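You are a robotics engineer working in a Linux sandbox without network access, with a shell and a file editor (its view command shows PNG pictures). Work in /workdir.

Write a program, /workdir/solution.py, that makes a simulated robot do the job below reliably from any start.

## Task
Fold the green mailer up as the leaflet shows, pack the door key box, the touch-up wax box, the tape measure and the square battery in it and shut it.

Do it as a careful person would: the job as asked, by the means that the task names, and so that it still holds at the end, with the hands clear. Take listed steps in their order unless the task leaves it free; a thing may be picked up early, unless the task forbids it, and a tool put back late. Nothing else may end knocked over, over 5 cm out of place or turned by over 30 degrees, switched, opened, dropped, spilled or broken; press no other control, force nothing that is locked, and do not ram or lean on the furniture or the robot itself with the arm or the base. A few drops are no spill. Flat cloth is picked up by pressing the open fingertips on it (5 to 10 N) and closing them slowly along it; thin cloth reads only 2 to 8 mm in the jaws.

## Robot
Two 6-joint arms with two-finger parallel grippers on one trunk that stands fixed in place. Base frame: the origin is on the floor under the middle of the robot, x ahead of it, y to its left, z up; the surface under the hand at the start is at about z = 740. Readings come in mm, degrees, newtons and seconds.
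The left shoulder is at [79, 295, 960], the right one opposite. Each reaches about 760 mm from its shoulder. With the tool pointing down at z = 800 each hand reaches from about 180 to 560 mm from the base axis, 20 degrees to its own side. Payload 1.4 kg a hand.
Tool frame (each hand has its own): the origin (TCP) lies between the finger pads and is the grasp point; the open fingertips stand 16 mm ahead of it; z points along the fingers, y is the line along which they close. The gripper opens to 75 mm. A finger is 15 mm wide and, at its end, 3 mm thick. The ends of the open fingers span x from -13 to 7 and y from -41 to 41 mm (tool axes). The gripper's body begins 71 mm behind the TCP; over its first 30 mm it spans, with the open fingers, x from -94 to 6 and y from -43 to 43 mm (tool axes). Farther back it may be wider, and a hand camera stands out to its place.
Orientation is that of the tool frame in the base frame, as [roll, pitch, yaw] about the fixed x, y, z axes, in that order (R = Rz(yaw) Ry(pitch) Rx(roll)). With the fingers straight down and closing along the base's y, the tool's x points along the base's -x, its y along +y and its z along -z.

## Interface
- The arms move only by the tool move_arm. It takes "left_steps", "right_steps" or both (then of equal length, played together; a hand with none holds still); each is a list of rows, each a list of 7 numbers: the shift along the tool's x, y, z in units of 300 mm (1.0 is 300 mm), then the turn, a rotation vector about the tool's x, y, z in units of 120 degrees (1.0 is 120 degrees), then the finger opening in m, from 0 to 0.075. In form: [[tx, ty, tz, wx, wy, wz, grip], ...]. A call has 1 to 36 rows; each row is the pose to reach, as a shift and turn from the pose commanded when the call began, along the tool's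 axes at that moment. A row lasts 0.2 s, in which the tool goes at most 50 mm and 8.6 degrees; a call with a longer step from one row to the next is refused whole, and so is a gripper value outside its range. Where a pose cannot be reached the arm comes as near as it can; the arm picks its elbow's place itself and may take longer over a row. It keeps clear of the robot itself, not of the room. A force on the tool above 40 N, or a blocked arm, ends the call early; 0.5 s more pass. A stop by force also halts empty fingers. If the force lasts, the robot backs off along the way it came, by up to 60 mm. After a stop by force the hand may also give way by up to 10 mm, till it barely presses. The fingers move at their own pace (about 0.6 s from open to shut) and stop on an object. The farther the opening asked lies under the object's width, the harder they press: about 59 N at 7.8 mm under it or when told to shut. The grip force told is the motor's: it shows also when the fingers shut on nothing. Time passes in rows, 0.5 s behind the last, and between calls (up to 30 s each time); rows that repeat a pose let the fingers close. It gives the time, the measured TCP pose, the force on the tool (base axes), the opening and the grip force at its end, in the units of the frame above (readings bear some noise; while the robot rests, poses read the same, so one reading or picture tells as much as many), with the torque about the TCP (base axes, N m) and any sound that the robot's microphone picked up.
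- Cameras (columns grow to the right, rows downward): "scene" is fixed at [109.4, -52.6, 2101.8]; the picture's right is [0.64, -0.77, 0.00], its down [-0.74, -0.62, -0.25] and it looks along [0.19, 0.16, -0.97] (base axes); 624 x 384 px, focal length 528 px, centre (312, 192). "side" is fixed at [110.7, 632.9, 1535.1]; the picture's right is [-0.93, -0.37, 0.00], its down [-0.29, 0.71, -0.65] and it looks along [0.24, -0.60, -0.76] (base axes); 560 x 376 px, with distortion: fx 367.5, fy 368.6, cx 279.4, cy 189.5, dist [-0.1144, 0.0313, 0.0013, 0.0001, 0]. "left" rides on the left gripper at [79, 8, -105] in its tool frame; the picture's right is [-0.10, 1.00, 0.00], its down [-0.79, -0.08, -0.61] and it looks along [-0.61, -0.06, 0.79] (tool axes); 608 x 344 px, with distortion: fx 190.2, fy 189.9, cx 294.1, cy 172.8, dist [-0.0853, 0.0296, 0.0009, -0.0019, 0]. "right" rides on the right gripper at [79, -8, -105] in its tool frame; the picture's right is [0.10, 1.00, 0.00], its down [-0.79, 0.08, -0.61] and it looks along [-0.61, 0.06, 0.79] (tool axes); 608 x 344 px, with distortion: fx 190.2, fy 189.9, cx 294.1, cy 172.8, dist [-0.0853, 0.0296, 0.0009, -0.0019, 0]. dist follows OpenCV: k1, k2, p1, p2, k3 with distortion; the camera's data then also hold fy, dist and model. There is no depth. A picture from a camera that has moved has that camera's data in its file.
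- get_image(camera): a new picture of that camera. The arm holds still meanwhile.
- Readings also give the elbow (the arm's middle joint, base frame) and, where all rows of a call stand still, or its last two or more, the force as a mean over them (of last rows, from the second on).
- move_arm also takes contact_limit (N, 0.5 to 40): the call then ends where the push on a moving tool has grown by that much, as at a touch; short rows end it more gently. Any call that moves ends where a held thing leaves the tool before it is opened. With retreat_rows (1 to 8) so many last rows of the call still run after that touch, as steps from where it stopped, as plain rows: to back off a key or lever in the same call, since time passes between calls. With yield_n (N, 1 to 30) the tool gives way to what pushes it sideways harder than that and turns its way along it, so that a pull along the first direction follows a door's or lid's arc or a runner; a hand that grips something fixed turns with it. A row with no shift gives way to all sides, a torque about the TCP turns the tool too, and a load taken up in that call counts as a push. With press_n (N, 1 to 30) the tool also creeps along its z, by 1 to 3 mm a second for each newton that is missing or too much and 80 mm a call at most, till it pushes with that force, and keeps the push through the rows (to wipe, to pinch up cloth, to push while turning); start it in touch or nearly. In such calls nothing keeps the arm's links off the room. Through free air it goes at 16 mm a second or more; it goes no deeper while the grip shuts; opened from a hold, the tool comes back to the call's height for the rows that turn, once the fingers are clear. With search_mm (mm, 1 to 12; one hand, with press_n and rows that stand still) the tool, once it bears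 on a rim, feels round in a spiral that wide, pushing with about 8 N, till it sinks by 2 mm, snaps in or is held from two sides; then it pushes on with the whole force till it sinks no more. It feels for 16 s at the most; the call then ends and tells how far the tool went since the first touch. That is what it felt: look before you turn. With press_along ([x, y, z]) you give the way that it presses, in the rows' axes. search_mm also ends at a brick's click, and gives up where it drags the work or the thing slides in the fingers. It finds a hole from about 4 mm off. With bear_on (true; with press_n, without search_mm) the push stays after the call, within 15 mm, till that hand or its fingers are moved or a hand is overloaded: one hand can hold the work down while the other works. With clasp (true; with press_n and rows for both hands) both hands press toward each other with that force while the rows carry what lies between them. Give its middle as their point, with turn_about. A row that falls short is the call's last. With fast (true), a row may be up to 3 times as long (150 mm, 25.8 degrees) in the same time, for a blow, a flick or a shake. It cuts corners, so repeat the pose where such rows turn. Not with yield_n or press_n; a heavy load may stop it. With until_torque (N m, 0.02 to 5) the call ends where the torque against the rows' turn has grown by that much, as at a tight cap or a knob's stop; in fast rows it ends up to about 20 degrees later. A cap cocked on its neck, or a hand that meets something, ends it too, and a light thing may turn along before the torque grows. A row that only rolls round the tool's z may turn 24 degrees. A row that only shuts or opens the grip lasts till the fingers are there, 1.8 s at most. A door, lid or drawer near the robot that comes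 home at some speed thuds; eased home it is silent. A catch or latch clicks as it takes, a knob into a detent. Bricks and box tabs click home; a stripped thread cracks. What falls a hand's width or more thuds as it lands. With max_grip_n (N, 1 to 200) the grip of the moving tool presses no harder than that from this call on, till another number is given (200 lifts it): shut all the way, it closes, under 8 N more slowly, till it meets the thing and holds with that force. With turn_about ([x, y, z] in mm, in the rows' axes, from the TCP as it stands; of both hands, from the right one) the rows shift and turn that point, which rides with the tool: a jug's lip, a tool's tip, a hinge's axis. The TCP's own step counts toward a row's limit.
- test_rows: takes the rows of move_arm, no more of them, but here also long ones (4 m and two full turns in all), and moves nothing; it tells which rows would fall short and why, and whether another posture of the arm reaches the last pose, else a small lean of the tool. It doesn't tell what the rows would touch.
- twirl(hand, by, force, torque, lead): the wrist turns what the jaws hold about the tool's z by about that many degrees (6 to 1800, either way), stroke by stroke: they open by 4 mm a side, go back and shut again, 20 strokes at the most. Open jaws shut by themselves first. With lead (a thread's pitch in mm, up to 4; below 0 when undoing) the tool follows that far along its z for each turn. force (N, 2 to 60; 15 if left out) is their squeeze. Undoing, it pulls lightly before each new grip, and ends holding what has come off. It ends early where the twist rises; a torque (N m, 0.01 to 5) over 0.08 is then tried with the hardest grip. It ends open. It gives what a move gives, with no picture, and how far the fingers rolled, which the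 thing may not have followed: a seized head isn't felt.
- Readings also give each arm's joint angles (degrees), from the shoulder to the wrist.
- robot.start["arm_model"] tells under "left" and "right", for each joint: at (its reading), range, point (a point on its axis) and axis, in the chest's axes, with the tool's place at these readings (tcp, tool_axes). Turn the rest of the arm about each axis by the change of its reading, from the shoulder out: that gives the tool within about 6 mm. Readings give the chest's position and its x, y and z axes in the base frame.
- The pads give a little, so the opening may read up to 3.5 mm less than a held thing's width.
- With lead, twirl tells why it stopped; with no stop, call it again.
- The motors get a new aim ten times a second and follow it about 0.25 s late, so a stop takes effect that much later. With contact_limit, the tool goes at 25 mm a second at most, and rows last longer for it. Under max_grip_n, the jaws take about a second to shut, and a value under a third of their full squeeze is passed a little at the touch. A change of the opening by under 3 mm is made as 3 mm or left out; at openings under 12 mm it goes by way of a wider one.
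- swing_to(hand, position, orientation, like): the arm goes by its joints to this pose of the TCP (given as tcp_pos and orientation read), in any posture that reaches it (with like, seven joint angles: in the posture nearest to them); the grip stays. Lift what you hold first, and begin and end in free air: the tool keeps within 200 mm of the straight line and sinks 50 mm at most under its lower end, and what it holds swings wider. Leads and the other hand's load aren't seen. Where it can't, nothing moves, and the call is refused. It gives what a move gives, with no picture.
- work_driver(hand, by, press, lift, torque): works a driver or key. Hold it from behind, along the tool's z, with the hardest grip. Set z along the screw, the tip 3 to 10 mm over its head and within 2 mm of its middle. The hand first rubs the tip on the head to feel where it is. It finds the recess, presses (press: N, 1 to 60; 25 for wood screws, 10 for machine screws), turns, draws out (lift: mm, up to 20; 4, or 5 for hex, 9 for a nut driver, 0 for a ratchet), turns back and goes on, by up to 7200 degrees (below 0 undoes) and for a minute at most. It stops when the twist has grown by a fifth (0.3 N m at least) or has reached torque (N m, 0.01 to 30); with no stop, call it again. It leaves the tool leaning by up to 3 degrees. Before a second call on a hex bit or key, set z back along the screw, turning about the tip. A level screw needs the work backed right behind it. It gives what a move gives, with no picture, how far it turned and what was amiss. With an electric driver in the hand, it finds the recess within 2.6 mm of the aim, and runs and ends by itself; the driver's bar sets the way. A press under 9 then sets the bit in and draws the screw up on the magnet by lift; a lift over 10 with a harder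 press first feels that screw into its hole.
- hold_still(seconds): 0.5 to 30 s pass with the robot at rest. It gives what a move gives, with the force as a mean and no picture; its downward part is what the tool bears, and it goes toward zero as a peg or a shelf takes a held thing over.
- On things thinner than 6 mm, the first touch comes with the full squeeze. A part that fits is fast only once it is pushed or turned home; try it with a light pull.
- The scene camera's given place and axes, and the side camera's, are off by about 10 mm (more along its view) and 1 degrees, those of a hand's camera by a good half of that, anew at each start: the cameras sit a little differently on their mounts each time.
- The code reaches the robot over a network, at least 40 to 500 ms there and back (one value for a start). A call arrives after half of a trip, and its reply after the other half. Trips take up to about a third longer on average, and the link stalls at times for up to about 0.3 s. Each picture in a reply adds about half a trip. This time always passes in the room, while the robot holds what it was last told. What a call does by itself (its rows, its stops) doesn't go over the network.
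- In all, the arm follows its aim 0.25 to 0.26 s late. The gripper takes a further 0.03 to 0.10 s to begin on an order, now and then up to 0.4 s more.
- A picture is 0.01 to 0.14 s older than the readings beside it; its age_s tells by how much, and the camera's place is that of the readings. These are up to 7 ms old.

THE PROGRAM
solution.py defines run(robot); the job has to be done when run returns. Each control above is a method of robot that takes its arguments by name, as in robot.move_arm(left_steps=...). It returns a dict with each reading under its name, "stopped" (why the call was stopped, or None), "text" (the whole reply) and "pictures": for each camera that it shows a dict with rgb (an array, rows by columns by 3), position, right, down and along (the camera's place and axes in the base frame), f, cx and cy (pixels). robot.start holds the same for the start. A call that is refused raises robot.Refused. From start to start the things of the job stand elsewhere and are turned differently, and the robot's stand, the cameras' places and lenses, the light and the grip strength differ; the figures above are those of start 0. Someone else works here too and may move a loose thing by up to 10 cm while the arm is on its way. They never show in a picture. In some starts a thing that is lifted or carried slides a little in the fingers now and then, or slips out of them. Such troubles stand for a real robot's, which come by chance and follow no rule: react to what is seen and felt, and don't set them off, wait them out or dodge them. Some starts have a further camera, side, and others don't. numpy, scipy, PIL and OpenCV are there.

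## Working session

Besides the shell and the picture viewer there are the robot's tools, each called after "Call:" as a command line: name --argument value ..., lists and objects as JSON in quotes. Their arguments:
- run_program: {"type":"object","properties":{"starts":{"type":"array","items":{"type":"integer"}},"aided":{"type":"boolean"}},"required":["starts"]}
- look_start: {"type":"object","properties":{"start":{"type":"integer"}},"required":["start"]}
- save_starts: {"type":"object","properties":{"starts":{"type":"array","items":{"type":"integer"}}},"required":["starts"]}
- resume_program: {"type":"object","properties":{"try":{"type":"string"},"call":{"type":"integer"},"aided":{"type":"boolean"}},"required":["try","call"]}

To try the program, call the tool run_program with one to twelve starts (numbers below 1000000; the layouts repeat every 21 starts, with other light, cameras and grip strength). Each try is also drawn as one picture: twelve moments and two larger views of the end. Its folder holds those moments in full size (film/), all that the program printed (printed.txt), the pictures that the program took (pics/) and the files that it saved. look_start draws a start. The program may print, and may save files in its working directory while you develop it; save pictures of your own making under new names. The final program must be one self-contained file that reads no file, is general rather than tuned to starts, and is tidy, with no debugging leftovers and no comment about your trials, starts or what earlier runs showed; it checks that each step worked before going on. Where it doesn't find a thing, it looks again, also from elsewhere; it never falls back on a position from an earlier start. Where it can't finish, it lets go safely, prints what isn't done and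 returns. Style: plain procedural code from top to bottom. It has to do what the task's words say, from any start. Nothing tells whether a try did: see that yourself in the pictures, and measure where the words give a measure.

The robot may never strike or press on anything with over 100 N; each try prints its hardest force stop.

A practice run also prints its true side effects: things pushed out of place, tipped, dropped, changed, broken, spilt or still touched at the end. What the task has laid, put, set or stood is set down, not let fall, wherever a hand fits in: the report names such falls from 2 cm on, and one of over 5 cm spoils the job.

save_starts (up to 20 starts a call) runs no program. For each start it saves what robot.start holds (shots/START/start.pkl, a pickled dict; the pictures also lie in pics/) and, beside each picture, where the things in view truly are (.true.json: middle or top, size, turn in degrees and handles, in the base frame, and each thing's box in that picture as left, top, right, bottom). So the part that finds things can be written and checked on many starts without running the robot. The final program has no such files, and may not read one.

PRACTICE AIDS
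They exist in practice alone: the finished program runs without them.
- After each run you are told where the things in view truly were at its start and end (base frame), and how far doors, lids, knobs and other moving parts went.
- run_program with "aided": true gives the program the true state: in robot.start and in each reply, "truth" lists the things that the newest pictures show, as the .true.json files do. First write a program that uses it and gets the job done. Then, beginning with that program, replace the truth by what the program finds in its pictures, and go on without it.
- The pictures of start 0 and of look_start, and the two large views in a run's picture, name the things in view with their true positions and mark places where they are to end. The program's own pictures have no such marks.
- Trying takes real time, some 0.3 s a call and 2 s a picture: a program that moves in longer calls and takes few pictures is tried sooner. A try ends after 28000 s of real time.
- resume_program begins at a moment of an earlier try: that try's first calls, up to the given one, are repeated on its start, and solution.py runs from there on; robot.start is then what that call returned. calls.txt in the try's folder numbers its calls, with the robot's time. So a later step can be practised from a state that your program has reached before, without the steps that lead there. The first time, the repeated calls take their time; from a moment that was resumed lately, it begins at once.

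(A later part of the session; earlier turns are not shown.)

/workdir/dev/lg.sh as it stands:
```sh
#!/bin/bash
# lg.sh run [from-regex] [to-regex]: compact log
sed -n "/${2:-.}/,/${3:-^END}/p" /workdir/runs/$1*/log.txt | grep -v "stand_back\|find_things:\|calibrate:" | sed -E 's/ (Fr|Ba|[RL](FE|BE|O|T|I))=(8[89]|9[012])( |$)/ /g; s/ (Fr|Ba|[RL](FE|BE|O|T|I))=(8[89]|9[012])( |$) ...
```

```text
truly, parts that move: green mailer right lid wing turns from 90 (shut) to 0 (open) degrees: 0 at the start, 0 to 0 on the way, 0 at the end; green mailer tuck flap turns from 90 (shut) to 0 (open) degrees: -0 at the start, -0 to -0 on the way, -0 at the end; green mailer lid turns from 90 (shut) to 0 (open) degrees: -0 at the start, -0 to -0 on the way, -0 at the end; green mailer left front ear turns from 90 (shut) to 0 (open) degrees: -0 at the start, -0 to -0 on the way, -0 at the end; green mailer left outer wall turns from 90 (shut) to 0 (open) degrees: -0 at the start, -0 to -0 on the way, -0 at the end; green mailer front wall turns from 90 (shut) to 0 (open) degrees: 0 at the start, 0 to 0 on the way, 0 at the end; green mailer left wall top turns from 90 (shut) to 0 (open) degrees: -0 at the start, -0 to -0 on the way, -0 at the end; green mailer left inner wall turns from 90 (shut) to 0 (open) degrees: 0 at the start, 0 to 0 on the way, 0 at the end
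Trouble with putting the tape measure aside: stopped in row 1 (right hand): the held thing left the tool; the commanded pose is now the measured one.
Trouble with putting the square battery aside: the square battery slipped out of the fingers.
Trouble with putting the square battery aside: the square battery is out of reach.
Trouble with putting the square battery aside: the square battery is out of reach.
Trouble with putting the square battery aside: the square battery is out of reach.
Not done: putting the square battery aside failed. The mailer is not packed and shut.

start 7: the program ran to its end; ended at 1285 s after 573 calls; force stops 0; side effects: none; picture: runs/049_start7/film.png
truly, at the start (base frame, mm): green mailer middle [462.0, 6.0, 741.0], turned -107.0 degrees; door key box middle [593.0, 325.0, 748.0], turned 3.0 degrees; green mailer inside top [466.0, 5.0, 743.0], turned -107.0 degrees; touch-up wax box middle [627.0, 218.0, 748.0], turned -138.0 degrees; tape measure middle [536.0, -238.0, 748.0], turned 16.0 degrees; square battery middle [443.0, -317.0, 748.0], turned -90.0 degrees; green mailer left front ear middle [416.0, 134.0, 741.0], turned to -0.0 degrees (shut 90.0, open 0.0); green mailer front wall middle [383.0, 30.0, 741.0], turned to 0.0 degrees (shut 90.0, open 0.0); green mailer right front ear middle [353.0, -74.0, 741.0], turned to -0.0 degrees (shut 90.0, open 0.0); green mailer right wall top middle [419.0, -137.0, 741.0], turned to 0.0 degrees (shut 90.0, open 0.0); green mailer right inner wall middle [410.0, -168.0, 741.0], turned to 0.0 degrees (shut 90.0, open 0.0); green mailer right outer wall middle [429.0, -106.0, 741.0], turned to -0.0 degrees (shut 90.0, open 0.0); green mailer left outer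 wall middle [496.0, 119.0, 741.0], turned to -0.0 degrees (shut 90.0, open 0.0); green mailer left wall top middle [506.0, 150.0, 741.0], turned to 0.0 degrees (shut 90.0, open 0.0); green mailer left inner wall middle [515.0, 180.0, 741.0], turned to 0.0 degrees (shut 90.0, open 0.0); green mailer right back ear middle [509.0, -121.0, 741.0], turned to 0.0 degrees (shut 90.0, open 0.0)
truly, at the end (base frame, mm): green mailer middle [404.0, 2.0, 741.0], turned -90.0 degrees; door key box middle [406.0, 49.0, 751.0], turned -2.0 degrees; green mailer inside top [408.0, 2.0, 743.0], turned -90.0 degrees; touch-up wax box middle [410.0, 5.0, 751.0], turned 178.0 degrees; tape measure middle [427.0, -43.0, 751.0], turned 89.0 degrees; square battery middle [383.0, -44.0, 751.0], turned 90.0 degrees; green mailer right lid wing middle [433.0, -75.0, 852.0], turned to 89.7 degrees (shut 90.0, open 0.0); green mailer left lid wing middle [434.0, 77.0, 852.0], turned to 95.0 degrees (shut 90.0, open 0.0); green mailer right wall top middle [403.0, -83.0, 800.0], turned to 76.8 degrees (shut 90.0, open 0.0); green mailer left wall top middle [404.0, 87.0, 800.0], turned to 88.6 degrees (shut 90.0, open 0.0); green mailer tuck flap middle [430.0, 2.0, 915.0], turned to 63.4 degrees (shut 90.0, open 0.0); green mailer right outer wall middle [403.0, -86.0, 771.0], turned to 89.7 degrees (shut 90.0, open 0.0); green mailer right inner wall middle [403.0, -79.0, 773.0], turned to 102.3 degrees (shut 90.0, open 0.0); green mailer right front ear middle [373.0, -83.0, 769.0], turned to 89.5 degrees (shut 90.0, open 0.0); green mailer left outer wall middle [404.0, 91.0, 771.0], turned to 89.5 degrees (shut 90.0, open 0.0); green mailer right back ear middle [433.0, -83.0, 769.0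], turned to 89.5 degrees (shut 90.0, open 0.0)
truly, parts that move: green mailer left front ear turns from 90 (shut) to 0 (open) degrees: -0 at the start, -4.2 to 172 on the way, 89.5 at the end; green mailer front wall turns from 90 (shut) to 0 (open) degrees: 0 at the start, 0 to 137.7 on the way, 89.3 at the end; green mailer right front ear turns from 90 (shut) to 0 (open) degrees: -0 at the start, -4.2 to 172 on the way, 89.5 at the end; green mailer right wall top turns from 90 (shut) to 0 (open) degrees: 0 at the start, 0 to 80.1 on the way, 76.8 at the end; green mailer right inner wall turns from 90 (shut) to 0 (open) degrees: 0 at the start, -0.1 to 109.2 on the way, 102.3 at the end; green mailer right outer wall turns from 90 (shut) to 0 (open) degrees: -0 at the start, -0.2 to 90.8 on the way, 89.7 at the end; green mailer left outer wall turns from 90 (shut) to 0 (open) degrees: -0 at the start, -0 to 90.7 on the way, 89.5 at the end; green mailer left wall top turns from 90 (shut) to 0 (open) degrees: 0 at the start, 0 to 98.9 on the way, 88.6 at the end
Trouble with raising the front and back walls: the fingers slid off the wall.
Trouble with shutting the lid: the mailer is not to be made out.
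Trouble with shutting the lid: the mailer is not to be made out.
Trouble with shutting the lid: the mailer is not to be made out.
Not done: shutting the lid failed. The mailer is not packed and shut.

start 15: the program ran to its end; ended at 1189 s after 594 calls; force stops 0; side effects: none; picture: runs/049_start15/film.png
truly, at the start (base frame, mm): green mailer middle [437.0, 38.0, 741.0], turned -119.0 degrees; door key box middle [387.0, 284.0, 748.0], turned 113.0 degrees; green mailer inside top [441.0, 36.0, 743.0], turned -119.0 degrees; touch-up wax box middle [643.0, 134.0, 748.0], turned -82.0 degrees; tape measure middle [571.0, -327.0, 748.0], turned 122.0 degrees; square battery middle [428.0, -313.0, 748.0], turned -113.0 degrees; green mailer right inner wall middle [350.0, -122.0, 741.0], turned to 0.0 degrees (shut 90.0, open 0.0); green mailer left front ear middle [417.0, 172.0, 741.0], turned to -0.0 degrees (shut 90.0, open 0.0); green mailer right wall top middle [366.0, -94.0, 741.0], turned to 0.0 degrees (shut 90.0, open 0.0); green mailer front wall middle [365.0, 78.0, 741.0], turned to 0.0 degrees (shut 90.0, open 0.0); green mailer right outer wall middle [381.0, -65.0, 741.0], turned to -0.0 degrees (shut 90.0, open 0.0); green mailer right front ear middle [314.0, -18.0, 741.0], turned to -0.0 degrees (shut 90.0, open 0.0); green mailer left outer wall middle [493.0, 141.0, 741.0], turned to -0.0 degrees (shut 90.0, open 0.0); green mailer right back ear middle [457.0, -96.0, 741.0], turned to 0.0 degrees (shut 90.0, open 0.0); green mailer left wall top middle [509.0, 170.0, 741.0], turned to 0.0 degrees (shut 90.0, open 0.0); green mailer left inner wall middle [524.0, 198.0, 741.0], turned to 0.0 degrees (shut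 90.0, open 0.0)
truly, at the end (base frame, mm): green mailer middle [383.0, 3.0, 741.0], turned -89.0 degrees; door key box middle [389.0, 53.0, 751.0], turned -179.0 degrees; green mailer inside top [387.0, 3.0, 743.0], turned -89.0 degrees; touch-up wax box middle [400.0, 10.0, 751.0], turned 0.0 degrees; tape measure middle [406.0, -45.0, 751.0], turned -178.0 degrees; square battery middle [364.0, -44.0, 751.0], turned -88.0 degrees; green mailer right wall top middle [384.0, -82.0, 800.0], turned to 76.4 degrees (shut 90.0, open 0.0); green mailer left wall top middle [382.0, 88.0, 800.0], turned to 90.1 degrees (shut 90.0, open 0.0); green mailer right outer wall middle [384.0, -86.0, 771.0], turned to 89.7 degrees (shut 90.0, open 0.0); green mailer left outer wall middle [382.0, 91.0, 771.0], turned to 89.5 degrees (shut 90.0, open 0.0); green mailer right inner wall middle [384.0, -79.0, 773.0], turned to 102.7 degrees (shut 90.0, open 0.0); green mailer right lid wing middle [385.0, -73.0, 776.0], turned to 92.7 degrees (shut 90.0, open 0.0); green mailer left lid wing middle [382.0, 79.0, 776.0], turned to 93.1 degrees (shut 90.0, open 0.0); green mailer right back ear middle [414.0, -82.0, 769.0], turned to 89.5 degrees (shut 90.0, open 0.0); green mailer right front ear middle [353.0, -83.0, 769.0], turned to 89.5 degrees (shut 90.0, open 0.0); green mailer left inner wall middle [382.0, 84.0, 771.0], turned to 89.2 degrees (shut 90.0, open 0.0)
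truly, parts that move: green mailer right inner wall turns from 90 (shut) to 0 (open) degrees: 0 at the start, 0 to 112.7 on the way, 102.7 at the end; green mailer left front ear turns from 90 (shut) to 0 (open) degrees: -0 at the start, -3.6 to 172 on the way, 89.5 at the end; green mailer right wall top turns from 90 (shut) to 0 (open) degrees: 0 at the start, 0 to 79.8 on the way, 76.4 at the end; green mailer front wall turns from 90 (shut) to 0 (open) degrees: 0 at the start, 0 to 137.2 on the way, 89.3 at the end; green mailer right outer wall turns from 90 (shut) to 0 (open) degrees: -0 at the start, -0.4 to 90.7 on the way, 89.7 at the end; green mailer right front ear turns from 90 (shut) to 0 (open) degrees: -0 at the start, -3.6 to 172 on the way, 89.5 at the end; green mailer left outer wall turns from 90 (shut) to 0 (open) degrees: -0 at the start, -0.1 to 90.5 on the way, 89.5 at the end; green mailer right back ear turns from 90 (shut) to 0 (open) degrees: 0 at the start, -3.9 to 155 on the way, 89.5 at the end
The mailer is folded, packed and shut.

start 1: the program ran to its end; ended at 1121 s after 545 calls; force stops 0; side effects: none; picture: runs/049_start1/film.png
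truly, at the start (base frame, mm): green mailer middle [326.0, -55.0, 741.0], turned -68.0 degrees; door key box middle [317.0, 206.0, 748.0], turned -113.0 degrees; green mailer inside top [330.0, -53.0, 743.0], turned -68.0 degrees; touch-up wax box middle [403.0, 155.0, 748.0], turned 34.0 degrees; tape measure middle [398.0, -315.0, 748.0], turned 16.0 degrees; square battery middle [273.0, -340.0, 748.0], turned -33.0 degrees; green mailer left outer wall middle [283.0, 54.0, 741.0], turned to -0.0 degrees (shut 90.0, open 0.0); green mailer left wall top middle [271.0, 85.0, 741.0], turned to 0.0 degrees (shut 90.0, open 0.0); green mailer left inner wall middle [259.0, 114.0, 741.0], turned to 0.0 degrees (shut 90.0, open 0.0); green mailer left front ear middle [210.0, 16.0, 741.0], turned to -0.0 degrees (shut 90.0, open 0.0); green mailer left back ear middle [362.0, 76.0, 741.0], turned to 0.0 degrees (shut 90.0, open 0.0); green mailer right front ear middle [291.0, -186.0, 741.0], turned to -0.0 degrees (shut 90.0, open 0.0); green mailer front wall middle [249.0, -85.0, 741.0], turned to 0.0 degrees (shut 90.0, open 0.0); green mailer back wall middle [403.0, -24.0, 741.0], turned to -0.0 degrees (shut 90.0, open 0.0); green mailer right outer wall middle [370.0, -164.0, 741.0], turned to -0.0 degrees (shut 90.0, open 0.0); green mailer right wall top middle [382.0, -194.0, 741.0], turned to 0.0 degrees (shut 90.0, open 0.0)
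truly, at the end (base frame, mm): green mailer middle [384.0, -3.0, 741.0], turned -92.0 degrees; door key box middle [390.0, 47.0, 751.0], turned 176.0 degrees; green mailer inside top [388.0, -3.0, 743.0], turned -92.0 degrees; touch-up wax box middle [390.0, 2.0, 751.0], turned -3.0 degrees; tape measure middle [400.0, -50.0, 751.0], turned 89.0 degrees; square battery middle [362.0, -47.0, 751.0], turned -89.0 degrees; green mailer right wall top middle [382.0, -89.0, 800.0], turned to 77.4 degrees (shut 90.0, open 0.0); green mailer left wall top middle [386.0, 82.0, 800.0], turned to 88.5 degrees (shut 90.0, open 0.0); green mailer right outer wall middle [382.0, -92.0, 771.0], turned to 89.7 degrees (shut 90.0, open 0.0); green mailer right lid wing middle [382.0, -81.0, 777.0], turned to 89.0 degrees (shut 90.0, open 0.0); green mailer right inner wall middle [382.0, -85.0, 772.0], turned to 101.8 degrees (shut 90.0, open 0.0); green mailer left outer wall middle [386.0, 85.0, 771.0], turned to 89.5 degrees (shut 90.0, open 0.0); green mailer right back ear middle [412.0, -89.0, 769.0], turned to 89.5 degrees (shut 90.0, open 0.0); green mailer left lid wing middle [386.0, 74.0, 777.0], turned to 90.0 degrees (shut 90.0, open 0.0); green mailer left inner wall middle [386.0, 78.0, 771.0], turned to 90.7 degrees (shut 90.0, open 0.0); green mailer right front ear middle [351.0, -88.0, 769.0], turned to 89.5 degrees (shut 90.0, open 0.0)
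truly, parts that move: green mailer left outer wall turns from 90 (shut) to 0 (open) degrees: -0 at the start, -0 to 90.5 on the way, 89.5 at the end; green mailer left wall top turns from 90 (shut) to 0 (open) degrees: 0 at the start, -0.1 to 98.4 on the way, 88.5 at the end; green mailer left inner wall turns from 90 (shut) to 0 (open) degrees: 0 at the start, 0 to 104.8 on the way, 90.7 at the end; green mailer left front ear turns from 90 (shut) to 0 (open) degrees: -0 at the start, -4.5 to 172 on the way, 89.5 at the end; green mailer left back ear turns from 90 (shut) to 0 (open) degrees: 0 at the start, -1.1 to 154.2 on the way, 89.5 at the end; green mailer right front ear turns from 90 (shut) to 0 (open) degrees: -0 at the start, -4.5 to 172 on the way, 89.5 at the end; green mailer front wall turns from 90 (shut) to 0 (open) degrees: 0 at the start, 0 to 138 on the way, 89.4 at the end; green mailer back wall turns from 90 (shut) to 0 (open) degrees: -0 at the start, -0 to 139.7 on the way, 91.1 at the end
Trouble with raising the front and back walls: the fingers slid off the wall.
Trouble with shutting the lid: the mailer is not to be made out.
The mailer is folded, packed and shut.

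start 4: the program ran to its end; ended at 1173 s after 573 calls; force stops 0; side effects: none; picture: runs/049_start4/film.png
truly, at the start (base frame, mm): green mailer middle [393.0, -75.0, 741.0], turned 75.0 degrees; door key box middle [375.0, 189.0, 748.0], turned -17.0 degrees; green mailer inside top [389.0, -74.0, 743.0], turned 75.0 degrees; touch-up wax box middle [233.0, 178.0, 748.0], turned 99.0 degrees; tape measure middle [520.0, -310.0, 748.0], turned 112.0 degrees; square battery middle [362.0, -402.0, 748.0], turned 154.0 degrees; green mailer left inner wall middle [347.0, -251.0, 741.0], turned to 0.0 degrees (shut 90.0, open 0.0); green mailer left wall top middle [355.0, -220.0, 741.0], turned to 0.0 degrees (shut 90.0, open 0.0); green mailer left outer wall middle [363.0, -189.0, 741.0], turned to -0.0 degrees (shut 90.0, open 0.0); green mailer left front ear middle [444.0, -201.0, 741.0], turned to -0.0 degrees (shut 90.0, open 0.0); green mailer left back ear middle [286.0, -159.0, 741.0], turned to 0.0 degrees (shut 90.0, open 0.0); green mailer right lid wing middle [258.0, 62.0, 741.0], turned to 0.0 degrees (shut 90.0, open 0.0); green mailer right back ear middle [342.0, 51.0, 741.0], turned to 0.0 degrees (shut 90.0, open 0.0); green mailer lid middle [234.0, -33.0, 741.0], turned to -0.0 degrees (shut 90.0, open 0.0); green mailer left lid wing middle [208.0, -128.0, 741.0], turned to 0.0 degrees (shut 90.0, open 0.0); green mailer back wall middle [313.0, -54.0, 741.0], turned to -0.0 degrees (shut 90.0, open 0.0)
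truly, at the end (base frame, mm): green mailer middle [386.0, 2.0, 741.0], turned -88.0 degrees; door key box middle [392.0, 54.0, 751.0], turned 2.0 degrees; green mailer inside top [390.0, 2.0, 743.0], turned -88.0 degrees; touch-up wax box middle [393.0, 9.0, 751.0], turned -178.0 degrees; tape measure middle [408.0, -45.0, 751.0], turned 96.0 degrees; square battery middle [369.0, -46.0, 751.0], turned 95.0 degrees; green mailer right wall top middle [389.0, -83.0, 800.0], turned to 87.1 degrees (shut 90.0, open 0.0); green mailer left wall top middle [383.0, 87.0, 800.0], turned to 89.1 degrees (shut 90.0, open 0.0); green mailer right outer wall middle [389.0, -86.0, 771.0], turned to 89.5 degrees (shut 90.0, open 0.0); green mailer right lid wing middle [389.0, -75.0, 777.0], turned to 89.2 degrees (shut 90.0, open 0.0); green mailer left outer wall middle [383.0, 91.0, 771.0], turned to 89.5 degrees (shut 90.0, open 0.0); green mailer right inner wall middle [389.0, -79.0, 771.0], turned to 92.2 degrees (shut 90.0, open 0.0); green mailer left lid wing middle [384.0, 79.0, 777.0], turned to 89.7 degrees (shut 90.0, open 0.0); green mailer right front ear middle [358.0, -84.0, 769.0], turned to 89.5 degrees (shut 90.0, open 0.0); green mailer right back ear middle [419.0, -82.0, 769.0], turned to 89.5 degrees (shut 90.0, open 0.0); green mailer left inner wall middle [383.0, 83.0, 771.0], turned to 90.2 degrees (shut 90.0, open 0.0)
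truly, parts that move: green mailer left inner wall turns from 90 (shut) to 0 (open) degrees: 0 at the start, 0 to 107.5 on the way, 90.2 at the end; green mailer left wall top turns from 90 (shut) to 0 (open) degrees: 0 at the start, 0 to 98.2 on the way, 89.1 at the end; green mailer left outer wall turns from 90 (shut) to 0 (open) degrees: -0 at the start, -0 to 90.6 on the way, 89.5 at the end; green mailer left front ear turns from 90 (shut) to 0 (open) degrees: -0 at the start, -1.3 to 172 on the way, 89.5 at the end; green mailer left back ear turns from 90 (shut) to 0 (open) degrees: 0 at the start, -11.4 to 157.1 on the way, 89.5 at the end; green mailer right lid wing turns from 90 (shut) to 0 (open) degrees: 0 at the start, 0 to 158.6 on the way, 89.2 at the end; green mailer right back ear turns from 90 (shut) to 0 (open) degrees: 0 at the start, -24.9 to 159.2 on the way, 89.5 at the end; green mailer lid turns from 90 (shut) to 0 (open) degrees: -0 at the start, -13.1 to 91.5 on the way, 90.8 at the end
Trouble with raising the front and back walls: the fingers slid off the wall.
The mailer is folded, packed and shut.

start 9: the program ran to its end; ended at 103 s after 63 calls; force stops 0; side effects: none; picture: runs/049_start9/film.png
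truly, at the start (base frame, mm): green mailer middle [424.0, -58.0, 741.0], turned 35.0 degrees; door key box middle [543.0, 412.0, 748.0], turned -77.0 degrees; green mailer inside top [421.0, -55.0, 743.0], turned 35.0 degrees; touch-up wax box middle [569.0, 267.0, 748.0], turned 32.0 degrees; tape measure middle [447.0, -402.0, 748.0], turned 131.0 degrees; square battery middle [380.0, -259.0, 748.0], turned -107.0 degrees; green mailer right lid wing middle [410.0, 133.0, 741.0], turned to 0.0 degrees (shut 90.0, open 0.0); green mailer tuck flap middle [285.0, 140.0, 741.0], turned to -0.0 degrees (shut 90.0, open 0.0); green mailer lid middle [330.0, 77.0, 741.0], turned to -0.0 degrees (shut 90.0, open 0.0); green mailer right back ear middle [466.0, 71.0, 741.0], turned to 0.0 degrees (shut 90.0, open 0.0); green mailer left wall top middle [301.0, -144.0, 741.0], turned to 0.0 degrees (shut 90.0, open 0.0); green mailer left inner wall middle [274.0, -162.0, 741.0], turned to 0.0 degrees (shut 90.0, open 0.0); green mailer left outer wall middle [327.0, -126.0, 741.0], turned to -0.0 degrees (shut 90.0, open 0.0); green mailer back wall middle [376.0, 10.0, 741.0], turned to -0.0 degrees (shut 90.0, open 0.0); green mailer left front ear middle [381.0, -188.0, 741.0], turned to -0.0 degrees (shut 90.0, open 0.0); green mailer left lid wing middle [249.0, 21.0, 741.0], turned to 0.0 degrees (shut 90.0, open 0.0)
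truly, at the end (base frame, mm): green mailer middle [424.0, -58.0, 741.0], turned 35.0 degrees; door key box middle [543.0, 412.0, 748.0], turned -77.0 degrees; green mailer inside top [421.0, -55.0, 743.0], turned 35.0 degrees; touch-up wax box middle [569.0, 267.0, 748.0], turned 32.0 degrees; tape measure middle [447.0, -402.0, 748.0], turned 131.0 degrees; square battery middle [380.0, -259.0, 748.0], turned -107.0 degrees; green mailer left front ear middle [381.0, -188.0, 741.0], turned to -0.0 degrees (shut 90.0, open 0.0); green mailer right lid wing middle [410.0, 133.0, 741.0], turned to 0.0 degrees (shut 90.0, open 0.0); green mailer left outer wall middle [327.0, -126.0, 741.0], turned to -0.0 degrees (shut 90.0, open 0.0); green mailer left wall top middle [301.0, -144.0, 741.0], turned to 0.0 degrees (shut 90.0, open 0.0); green mailer front wall middle [471.0, -126.0, 741.0], turned to 0.0 degrees (shut 90.0, open 0.0); green mailer left inner wall middle [274.0, -162.0, 741.0], turned to 0.0 degrees (shut 90.0, open 0.0); green mailer tuck flap middle [285.0, 140.0, 741.0], turned to -0.0 degrees (shut 90.0, open 0.0); green mailer lid middle [330.0, 77.0, 741.0], turned to -0.0 degrees (shut 90.0, open 0.0); green mailer right back ear middle [466.0, 71.0, 741.0], turned to 0.0 degrees (shut 90.0, open 0.0); green mailer left back ear middle [288.0, -53.0, 741.0], turned to 0.0 degrees (shut 90.0, open 0.0)
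truly, parts that move: green mailer right lid wing turns from 90 (shut) to 0 (open) degrees: 0 at the start, 0 to 0 on the way, 0 at the end; green mailer tuck flap turns from 90 (shut) to 0 (open) degrees: -0 at the start, -0 to -0 on the way, -0 at the end; green mailer lid turns from 90 (shut) to 0 (open) degrees: -0 at the start, -0 to -0 on the way, -0 at the end; green mailer right back ear turns from 90 (shut) to 0 (open) degrees: 0 at the start, 0 to 0 on the way, 0 at the end; green mailer left wall top turns from 90 (shut) to 0 (open) degrees: 0 at the start, 0 to 0 on the way, 0 at the end; green mailer left inner wall turns from 90 (shut) to 0 (open) degrees: 0 at the start, 0 to 0 on the way, 0 at the end; green mailer left outer wall turns from 90 (shut) to 0 (open) degrees: -0 at the start, -0 to -0 on the way, -0 at the end; green mailer back wall turns from 90 (shut) to 0 (open) degrees: -0 at the start, -0 to -0 on the way, -0 at the end
Not done: the touch-up wax box is not to be seen. The mailer is not packed and shut.

start 12: the program ran to its end; ended at 1130 s after 558 calls; force stops 0; side effects: none; picture: runs/049_start12/film.png
truly, at the start (base frame, mm): green mailer middle [387.0, -66.0, 741.0], turned -36.0 degrees; door key box middle [422.0, 254.0, 748.0], turned 26.0 degrees; green mailer inside top [389.0, -63.0, 743.0], turned -36.0 degrees; touch-up wax box middle [281.0, 152.0, 748.0], turned 44.0 degrees; tape measure middle [342.0, -271.0, 748.0], turned 27.0 degrees; square battery middle [642.0, -276.0, 748.0], turned -44.0 degrees; green mailer left inner wall middle [240.0, 40.0, 741.0], turned to 0.0 degrees (shut 90.0, open 0.0); green mailer left wall top middle [265.0, 21.0, 741.0], turned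 to 0.0 degrees (shut 90.0, open 0.0); green mailer left outer wall middle [292.0, 2.0, 741.0], turned to -0.0 degrees (shut 90.0, open 0.0); green mailer front wall middle [339.0, -133.0, 741.0], turned to 0.0 degrees (shut 90.0, open 0.0); green mailer left back ear middle [346.0, 63.0, 741.0], turned to 0.0 degrees (shut 90.0, open 0.0); green mailer left front ear middle [251.0, -69.0, 741.0], turned to -0.0 degrees (shut 90.0, open 0.0); green mailer right front ear middle [428.0, -196.0, 741.0], turned to -0.0 degrees (shut 90.0, open 0.0); green mailer left lid wing middle [404.0, 125.0, 741.0], turned to 0.0 degrees (shut 90.0, open 0.0); green mailer back wall middle [436.0, 1.0, 741.0], turned to -0.0 degrees (shut 90.0, open 0.0); green mailer right outer wall middle [483.0, -135.0, 741.0], turned to -0.0 degrees (shut 90.0, open 0.0)
truly, at the end (base frame, mm): green mailer middle [422.0, 16.0, 741.0], turned -89.0 degrees; door key box middle [424.0, 65.0, 751.0], turned -1.0 degrees; green mailer inside top [426.0, 16.0, 743.0], turned -89.0 degrees; touch-up wax box middle [426.0, 18.0, 751.0], turned 1.0 degrees; tape measure middle [444.0, -31.0, 751.0], turned -175.0 degrees; square battery middle [407.0, -32.0, 751.0], turned 93.0 degrees; green mailer left wall top middle [420.0, 101.0, 800.0], turned to 88.7 degrees (shut 90.0, open 0.0); green mailer right wall top middle [424.0, -69.0, 800.0], turned to 80.2 degrees (shut 90.0, open 0.0); green mailer left outer wall middle [420.0, 105.0, 771.0], turned to 89.5 degrees (shut 90.0, open 0.0); green mailer left front ear middle [390.0, 101.0, 769.0], turned to 89.5 degrees (shut 90.0, open 0.0); green mailer left lid wing middle [421.0, 92.0, 776.0], turned to 94.2 degrees (shut 90.0, open 0.0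); green mailer left inner wall middle [420.0, 98.0, 771.0], turned to 90.6 degrees (shut 90.0, open 0.0); green mailer left back ear middle [450.0, 102.0, 769.0], turned to 89.5 degrees (shut 90.0, open 0.0); green mailer right outer wall middle [424.0, -72.0, 771.0], turned to 89.6 degrees (shut 90.0, open 0.0); green mailer right front ear middle [393.0, -70.0, 769.0], turned to 89.5 degrees (shut 90.0, open 0.0); green mailer right lid wing middle [425.0, -60.0, 776.0], turned to 91.2 degrees (shut 90.0, open 0.0)
truly, parts that move: green mailer left inner wall turns from 90 (shut) to 0 (open) degrees: 0 at the start, -0.1 to 102.2 on the way, 90.6 at the end; green mailer left wall top turns from 90 (shut) to 0 (open) degrees: 0 at the start, -0.1 to 99.2 on the way, 88.7 at the end; green mailer left outer wall turns from 90 (shut) to 0 (open) degrees: -0 at the start, -0 to 90.5 on the way, 89.5 at the end; green mailer front wall turns from 90 (shut) to 0 (open) degrees: 0 at the start, 0 to 135.7 on the way, 89.4 at the end; green mailer left back ear turns from 90 (shut) to 0 (open) degrees: 0 at the start, -1 to 154.2 on the way, 89.5 at the end; green mailer left front ear turns from 90 (shut) to 0 (open) degrees: -0 at the start, -2.2 to 172 on the way, 89.5 at the end; green mailer right front ear turns from 90 (shut) to 0 (open) degrees: -0 at the start, -2.2 to 172 on the way, 89.5 at the end; green mailer left lid wing turns from 90 (shut) to 0 (open) degrees: 0 at the start, 0 to 172 on the way, 94.2 at the end
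Trouble with raising the front and back walls: the fingers slid off the wall.
The mailer is folded, packed and shut.

start 3: the program ran to its end; ended at 388 s after 179 calls; force stops 0; side effects: none; picture: runs/049_start3/film.png
truly, at the start (base frame, mm): green mailer middle [293.0, 137.0, 741.0], turned -99.0 degrees; door key box middle [244.0, 436.0, 748.0], turned 144.0 degrees; green mailer inside top [297.0, 137.0, 743.0], turned -99.0 degrees; touch-up wax box middle [446.0, 320.0, 748.0], turned -113.0 degrees; tape measure middle [374.0, -161.0, 748.0], turned 109.0 degrees; square battery middle [350.0, -247.0, 748.0], turned -177.0 degrees; green mailer right inner wall middle [264.0, -42.0, 741.0], turned to 0.0 degrees (shut 90.0, open 0.0); green mailer right wall top middle [269.0, -10.0, 741.0], turned to 0.0 degrees (shut 90.0, open 0.0); green mailer right outer wall middle [274.0, 21.0, 741.0], turned to -0.0 degrees (shut 90.0, open 0.0); green mailer right back ear middle [356.0, 17.0, 741.0], turned to 0.0 degrees (shut 90.0, open 0.0); green mailer right front ear middle [195.0, 43.0, 741.0], turned to -0.0 degrees (shut 90.0, open 0.0); green mailer left outer wall middle [312.0, 253.0, 741.0], turned to -0.0 degrees (shut 90.0, open 0.0); green mailer left wall top middle [317.0, 285.0, 741.0], turned to 0.0 degrees (shut 90.0, open 0.0); green mailer left back ear middle [391.0, 232.0, 741.0], turned to 0.0 degrees (shut 90.0, open 0.0); green mailer left inner wall middle [322.0, 317.0, 741.0], turned to 0.0 degrees (shut 90.0, open 0.0); green mailer left front ear middle [230.0, 258.0, 741.0], turned to -0.0 degrees (shut 90.0, open 0.0)
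truly, at the end (base frame, mm): green mailer middle [383.0, -1.0, 742.0], turned -179.0 degrees; door key box middle [244.0, 436.0, 748.0], turned 144.0 degrees; green mailer inside top [383.0, -5.0, 743.0], turned -179.0 degrees; touch-up wax box middle [452.0, 350.0, 748.0], turned -179.0 degrees; tape measure middle [471.0, -343.0, 748.0], turned 180.0 degrees; square battery middle [350.0, -336.0, 748.0], turned 180.0 degrees; green mailer tuck flap middle [386.0, -228.0, 815.0], turned to 0.2 degrees (shut 90.0, open 0.0); green mailer left lid wing middle [483.0, -156.0, 785.0], turned to 1.1 degrees (shut 90.0, open 0.0); green mailer lid middle [385.0, -157.0, 785.0], turned to -0.2 degrees (shut 90.0, open 0.0); green mailer front wall middle [382.0, 61.0, 769.0], turned to 74.9 degrees (shut 90.0, open 0.0); green mailer left front ear middle [491.0, 62.0, 768.0], turned to -1.3 degrees (shut 90.0, open 0.0); green mailer left back ear middle [492.0, -79.0, 753.0], turned to 0.9 degrees (shut 90.0, open 0.0); green mailer right front ear middle [274.0, 59.0, 768.0], turned to -1.3 degrees (shut 90.0, open 0.0); green mailer right lid wing middle [287.0, -158.0, 785.0], turned to 0.3 degrees (shut 90.0, open 0.0); green mailer back wall middle [384.0, -82.0, 753.0], turned to 23.1 degrees (shut 90.0, open 0.0); green mailer left outer wall middle [500.0, 1.0, 742.0], turned to 0.0 degrees (shut 90.0, open 0.0)
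truly, parts that move: green mailer right inner wall turns from 90 (shut) to 0 (open) degrees: 0 at the start, 0 to 0 on the way, 0 at the end; green mailer right wall top turns from 90 (shut) to 0 (open) degrees: 0 at the start, 0 to 0 on the way, -0 at the end; green mailer right outer wall turns from 90 (shut) to 0 (open) degrees: -0 at the start, -0 to 0.6 on the way, 0 at the end; green mailer right back ear turns from 90 (shut) to 0 (open) degrees: 0 at the start, -0.1 to 0.4 on the way, 0.4 at the end; green mailer right front ear turns from 90 (shut) to 0 (open) degrees: -0 at the start, -1.3 to 0.3 on the way, -1.3 at the end; green mailer left outer wall turns from 90 (shut) to 0 (open) degrees: -0 at the start, -0 to 1.8 on the way, 0 at the end; green mailer left wall top turns from 90 (shut) to 0 (open) degrees: 0 at the start, 0 to 0.1 on the way, -0 at the end; green mailer left back ear turns from 90 (shut) to 0 (open) degrees: 0 at the start, 0 to 0.9 on the way, 0.9 at the end
Trouble with putting the square battery aside: stopped in row 5 (right hand): the held thing left the tool; the commanded pose is now the measured one.
Trouble with raising the front and back walls: stopped in row 21 (right hand): the arm was blocked (forearm on something outside); the commanded pose is now the measured one.
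Not done: stopped in row 12 (right hand): the arm was blocked (forearm on something outside); the commanded pose is now the measured one. The mailer is not packed and shut.
The hands are not clear: stopped in row 12 (right hand): the arm was blocked; the commanded pose is now the measured one.
```

```bash
cd /workdir; W=150 dev/lg.sh 049_start0 "ATTEMPT lifting" | grep -v "^[0-9]* t[0-9]* let_go"
```

```text
ATTEMPT lifting the front wall's edge call 116 t197
117 t200 lift_front_edge:2 l(-25,-81,68) w74 F(0,0,2) box(362,42,-170) 
118 t202 lift_front_edge:3 l(-23,-83,22) w74 F(-1,0,2) box(362,42,-170) 
120 t205 lift_front_edge:5 l(-26,-80,1) w74 F(4,-5,27) box(362,41,-170) 
121 t206 lift_front_edge:6 l(-26,-80,1) w67/7 F(3,-5,26) box(361,44,-170) 
122 t212 lift_front_edge:9 l(-30,-64,4) w0 F(0,1,13) box(362,54,-169) Fr=6
123 t214 lift_front_edge:10 l(-31,-66,5) w0 F(-4,5,0) box(362,54,-169) Fr=6
124 t215 lift_front_edge:11 l(-29,-90,21) w75 F(-3,2,4) box(362,49,-170) Fr=6
125 t216 lift_front_edge:12 l(-29,-79,41) w75 F(-1,0,-4) box(361,48,-170) Fr=6
SURVEY 129 (360,47,-170) err [-1.  -0.7  0.2] Fr=5/6 cpu 1.2
130 t224 lift_front_edge:2 l(-24,-79,67) w75 F(0,1,3) box(361,48,-170) Fr=6
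131 t225 lift_front_edge:3 l(-24,-83,21) w75 F(0,0,2) box(361,48,-170) Fr=6
133 t228 lift_front_edge:5 l(-28,-79,1) w75 F(4,-2,26) box(361,48,-170) Fr=6
134 t230 lift_front_edge:6 l(-28,-82,2) w64/6 F(2,-3,27) box(362,51,-170) Fr=6
135 t235 lift_front_edge:9 l(-28,-80,15) w54/16 F(2,-5,17) box(362,49,-170) Fr=27
136 t236 lift_front_edge:10 l(-28,-81,17) w52/8 F(-3,0,3) box(362,49,-170) Fr=27
137 t238 lift_front_edge:11 l(-27,-84,20) w74 F(-5,3,10) box(361,46,-170) Fr=11
138 t239 lift_front_edge:12 l(-28,-80,40) w75 F(0,-1,-3) box(361,46,-170) Fr=11
SURVEY 142 (360,46,-170) err [-1.5 -0.6 -0. ] Fr=10/11 cpu 1.3
143 t247 lift_front_edge:2 l(-24,-80,68) w75 F(-1,0,3) box(361,46,-170) Fr=11
144 t248 lift_front_edge:3 l(-22,-82,23) w75 F(0,0,2) box(361,46,-170) Fr=11
146 t251 lift_front_edge:5 l(-27,-80,1) w75 F(5,-3,27) box(361,46,-170) Fr=11
147 t253 lift_front_edge:6 l(-26,-80,1) w66/8 F(4,-4,27) box(361,49,-170) Fr=11
148 t258 lift_front_edge:9 l(-27,-79,15) w54/10 F(1,-5,17) box(361,46,-170) Fr=34
149 t260 lift_front_edge:10 l(-26,-79,16) w54/7 F(-3,-1,2) box(361,46,-170) Fr=34
150 t261 lift_front_edge:11 l(-25,-83,19) w74 F(-5,2,10) box(360,43,-170) Fr=14
151 t262 lift_front_edge:12 l(-28,-81,40) w75 F(-1,1,-4) box(360,43,-170) Fr=14
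SURVEY 155 (360,43,-170) err [-0.7 -0.4 -0.3] Fr=13/14 cpu 1.2
ATTEMPT creasing the front and back walls call 155 t266
156 t271 crease_long_walls:7 l(-17,-143,54) w34 F(-1,0,3) r(-16,127,100) w0 F(3,2,2) box(360,43,-170) Fr=14
158 t275 crease_long_walls:9 l(-18,-81,19) w34 F(0,-3,3) box(361,42,-170) Fr=14
159 t276 crease_long_walls:10 l(-20,-82,19) w3 F(3,3,3) box(362,39,-170) Fr=28
160 t279 slide_mailer:5 l(-53,-72,24) w2 F(5,1,4) box(386,38,-179)^4/3 Fr=26
161 t280 crease_long_walls:13 l(-21,-82,21) w2 F(5,1,4) r(-14,87,24) w0 F(6,2,2) box(386,39,-179) Fr=27
162 t284 crease_long_walls:14 r(-19,88,0) w0 F(0,-1,18) box(386,39,-179) Fr=27
163 t288 crease_long_walls:15 l(-23,6,134) w2 F(7,-7,-1) box(387,8,-179)^50/65 Fr=19 Ba=64
164 t291 crease_long_walls:16 r(-18,84,12) w0 F(-2,0,-4) box(383,1,-179)^52/60 Fr=24 Ba=55 Li=4
165 t294 crease_long_walls:17 l(-20,-84,21) w2 F(5,1,4) r(-18,141,135) w0 F(0,0,-3) box(382,39,180) Fr=28 Ba=28
166 t301 crease_long_walls:19 l(-19,-74,33) w3 F(0,1,3) box(382,42,180) Fr=60 Ba=28
167 t302 crease_long_walls:20 l(-20,-72,31) w30 F(1,1,3) box(384,40,180) Fr=55 Ba=27
168 t303 crease_long_walls:21 l(-21,-99,76) w30 F(1,2,-3) box(384,40,180) Fr=55 Ba=27
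SURVEY 172 (382,41,180) err [-2.4  1.2 -0.1] Fr=61/55 Ba=24/27 cpu 2.8
ATTEMPT raising the front and back walls call 172 t306
173 t311 overfold_long_walls:3 l(-19,-125,129) w0 F(0,0,3) r(-15,60,170) w0 F(7,3,-1) box(384,40,180) Fr=55 Ba=27
175 t314 overfold_long_walls:5 l(-19,-125,129) w0 F(0,0,1) r(-15,27,17) w0 F(-1,0,2) box(384,40,180) Fr=55 Ba=27
176 t318 overfold_long_walls:6 l(-19,-125,128) w0 F(-1,0,2) r(-19,28,1) w0 F(3,1,18) box(384,40,180) Fr=55 Ba=27
177 t320 overfold_long_walls:7 l(-16,-90,34) w0 F(6,-2,1) r(-19,28,1) w0 F(3,3,18) box(384,40,180) Fr=55 Ba=27
178 t325 bend_over:3 l(-15,-53,3) w0 F(0,-9,4) r(-19,29,1) w0 F(3,1,18) box(384,40,180) Fr=66 Ba=27
PRINT Trouble with raising the front and back walls: the fingers slid off the wall.
SURVEY 186 (381,39,-180) err [-3.4 -1.   0.1] Fr=60/58 Ba=30/27 cpu 2.6
187 t343 overfold_long_walls:3 l(-18,-125,129) w0 F(0,-1,2) r(-15,59,168) w0 F(8,3,-2) box(384,40,180) Fr=58 Ba=27
189 t345 overfold_long_walls:5 l(-18,-125,129) w0 F(0,0,2) r(-15,27,16) w0 F(-1,1,1) box(384,40,180) Fr=58 Ba=27
190 t350 overfold_long_walls:6 l(-18,-125,129) w0 F(0,0,2) r(-19,26,1) w0 F(-1,1,17) box(384,40,180) Fr=58 Ba=27
191 t352 overfold_long_walls:7 l(-17,-92,34) w0 F(6,-3,1) r(-19,26,1) w0 F(-2,-1,18) box(384,40,180) Fr=58 Ba=27
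192 t357 bend_over:3 l(-16,-33,25) w0 F(-1,-5,8) r(-19,26,1) w0 F(-1,1,18) box(384,40,180) Fr=136 Ba=27
193 t360 overfold_long_walls:10 l(-17,-27,26) w0 F(0,-3,5) r(-19,27,13) w0 F(1,1,-3) box(384,30,178) Fr=127 Ba=26
194 t365 overfold_long_walls:12 l(-17,-32,26) w0 F(1,-2,5) r(-12,210,30) w0 F(-5,3,-4) box(384,29,178) Fr=126 Ba=26
195 t370 overfold_long_walls:13 l(-17,-33,24) w0 F(-1,-3,5) r(-21,68,56) w0 F(5,5,6) box(385,32,179) Fr=135 Ba=80
196 t374 bend_over:3 l(-17,-33,24) w0 F(0,-2,6) r(-22,14,39) w0 F(5,5,8) box(385,32,179) Fr=135 Ba=139 LBE=-5
198 t404 overfold_long_walls:16 l(-17,-32,24) w0 F(0,-2,5) r(-19,131,54) w0 F(0,-1,-4) box(385,32,179) Fr=135 Ba=83
199 t408 overfold_long_walls:17 l(-17,-127,55) w0 F(-5,2,-2) r(-19,132,55) w0 F(1,0,-3) box(385,6,176) Fr=80 Ba=80
200 t409 overfold_long_walls:18 l(-24,-142,149) w0 F(-1,0,-2) r(-22,210,120) w0 F(1,1,-3) box(385,6,176) Fr=80 Ba=80
SURVEY 204 (383,11,176) err [-1.9  5.1  0. ] Fr=54/80 Ba=77/80 Li=6/0 cpu 2.2
205 t416 overfold_long_walls:3 l(-19,-124,129) w0 F(1,0,2) r(-18,60,172) w0 F(0,0,2) box(385,8,177) Fr=80 
207 t418 overfold_long_walls:5 l(-19,-124,128) w0 F(2,-1,2) r(-15,26,13) w0 F(-1,1,2) box(385,43,179) Fr=79 
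208 t423 overfold_long_walls:6 l(-19,-124,128) w0 F(1,0,2) r(-18,28,-2) w0 F(-1,0,17) box(386,45,180) Fr=79 Ba=86
209 t424 overfold_long_walls:7 l(-16,-93,34) w0 F(7,-3,2) r(-18,28,-2) w0 F(-1,0,17) box(387,41,179) Fr=84 
210 t430 bend_over:3 l(-19,-48,28) w0 F(1,-12,13) r(-18,29,-2) w0 F(-1,0,18) box(389,41,177) Fr=144 RFE=-14 LFE=-14
PRINT Trouble with raising the front and back walls: the fingers slid off the wall.
SURVEY 218 (388,46,178) err [-1.   4.1 -0.3] Fr=57/83 Ba=79/83 Li=9/-0 cpu 2.2
PRINT Not done: raising the front and back walls failed. The mailer is not packed and shut.
END t442 calls 218
```

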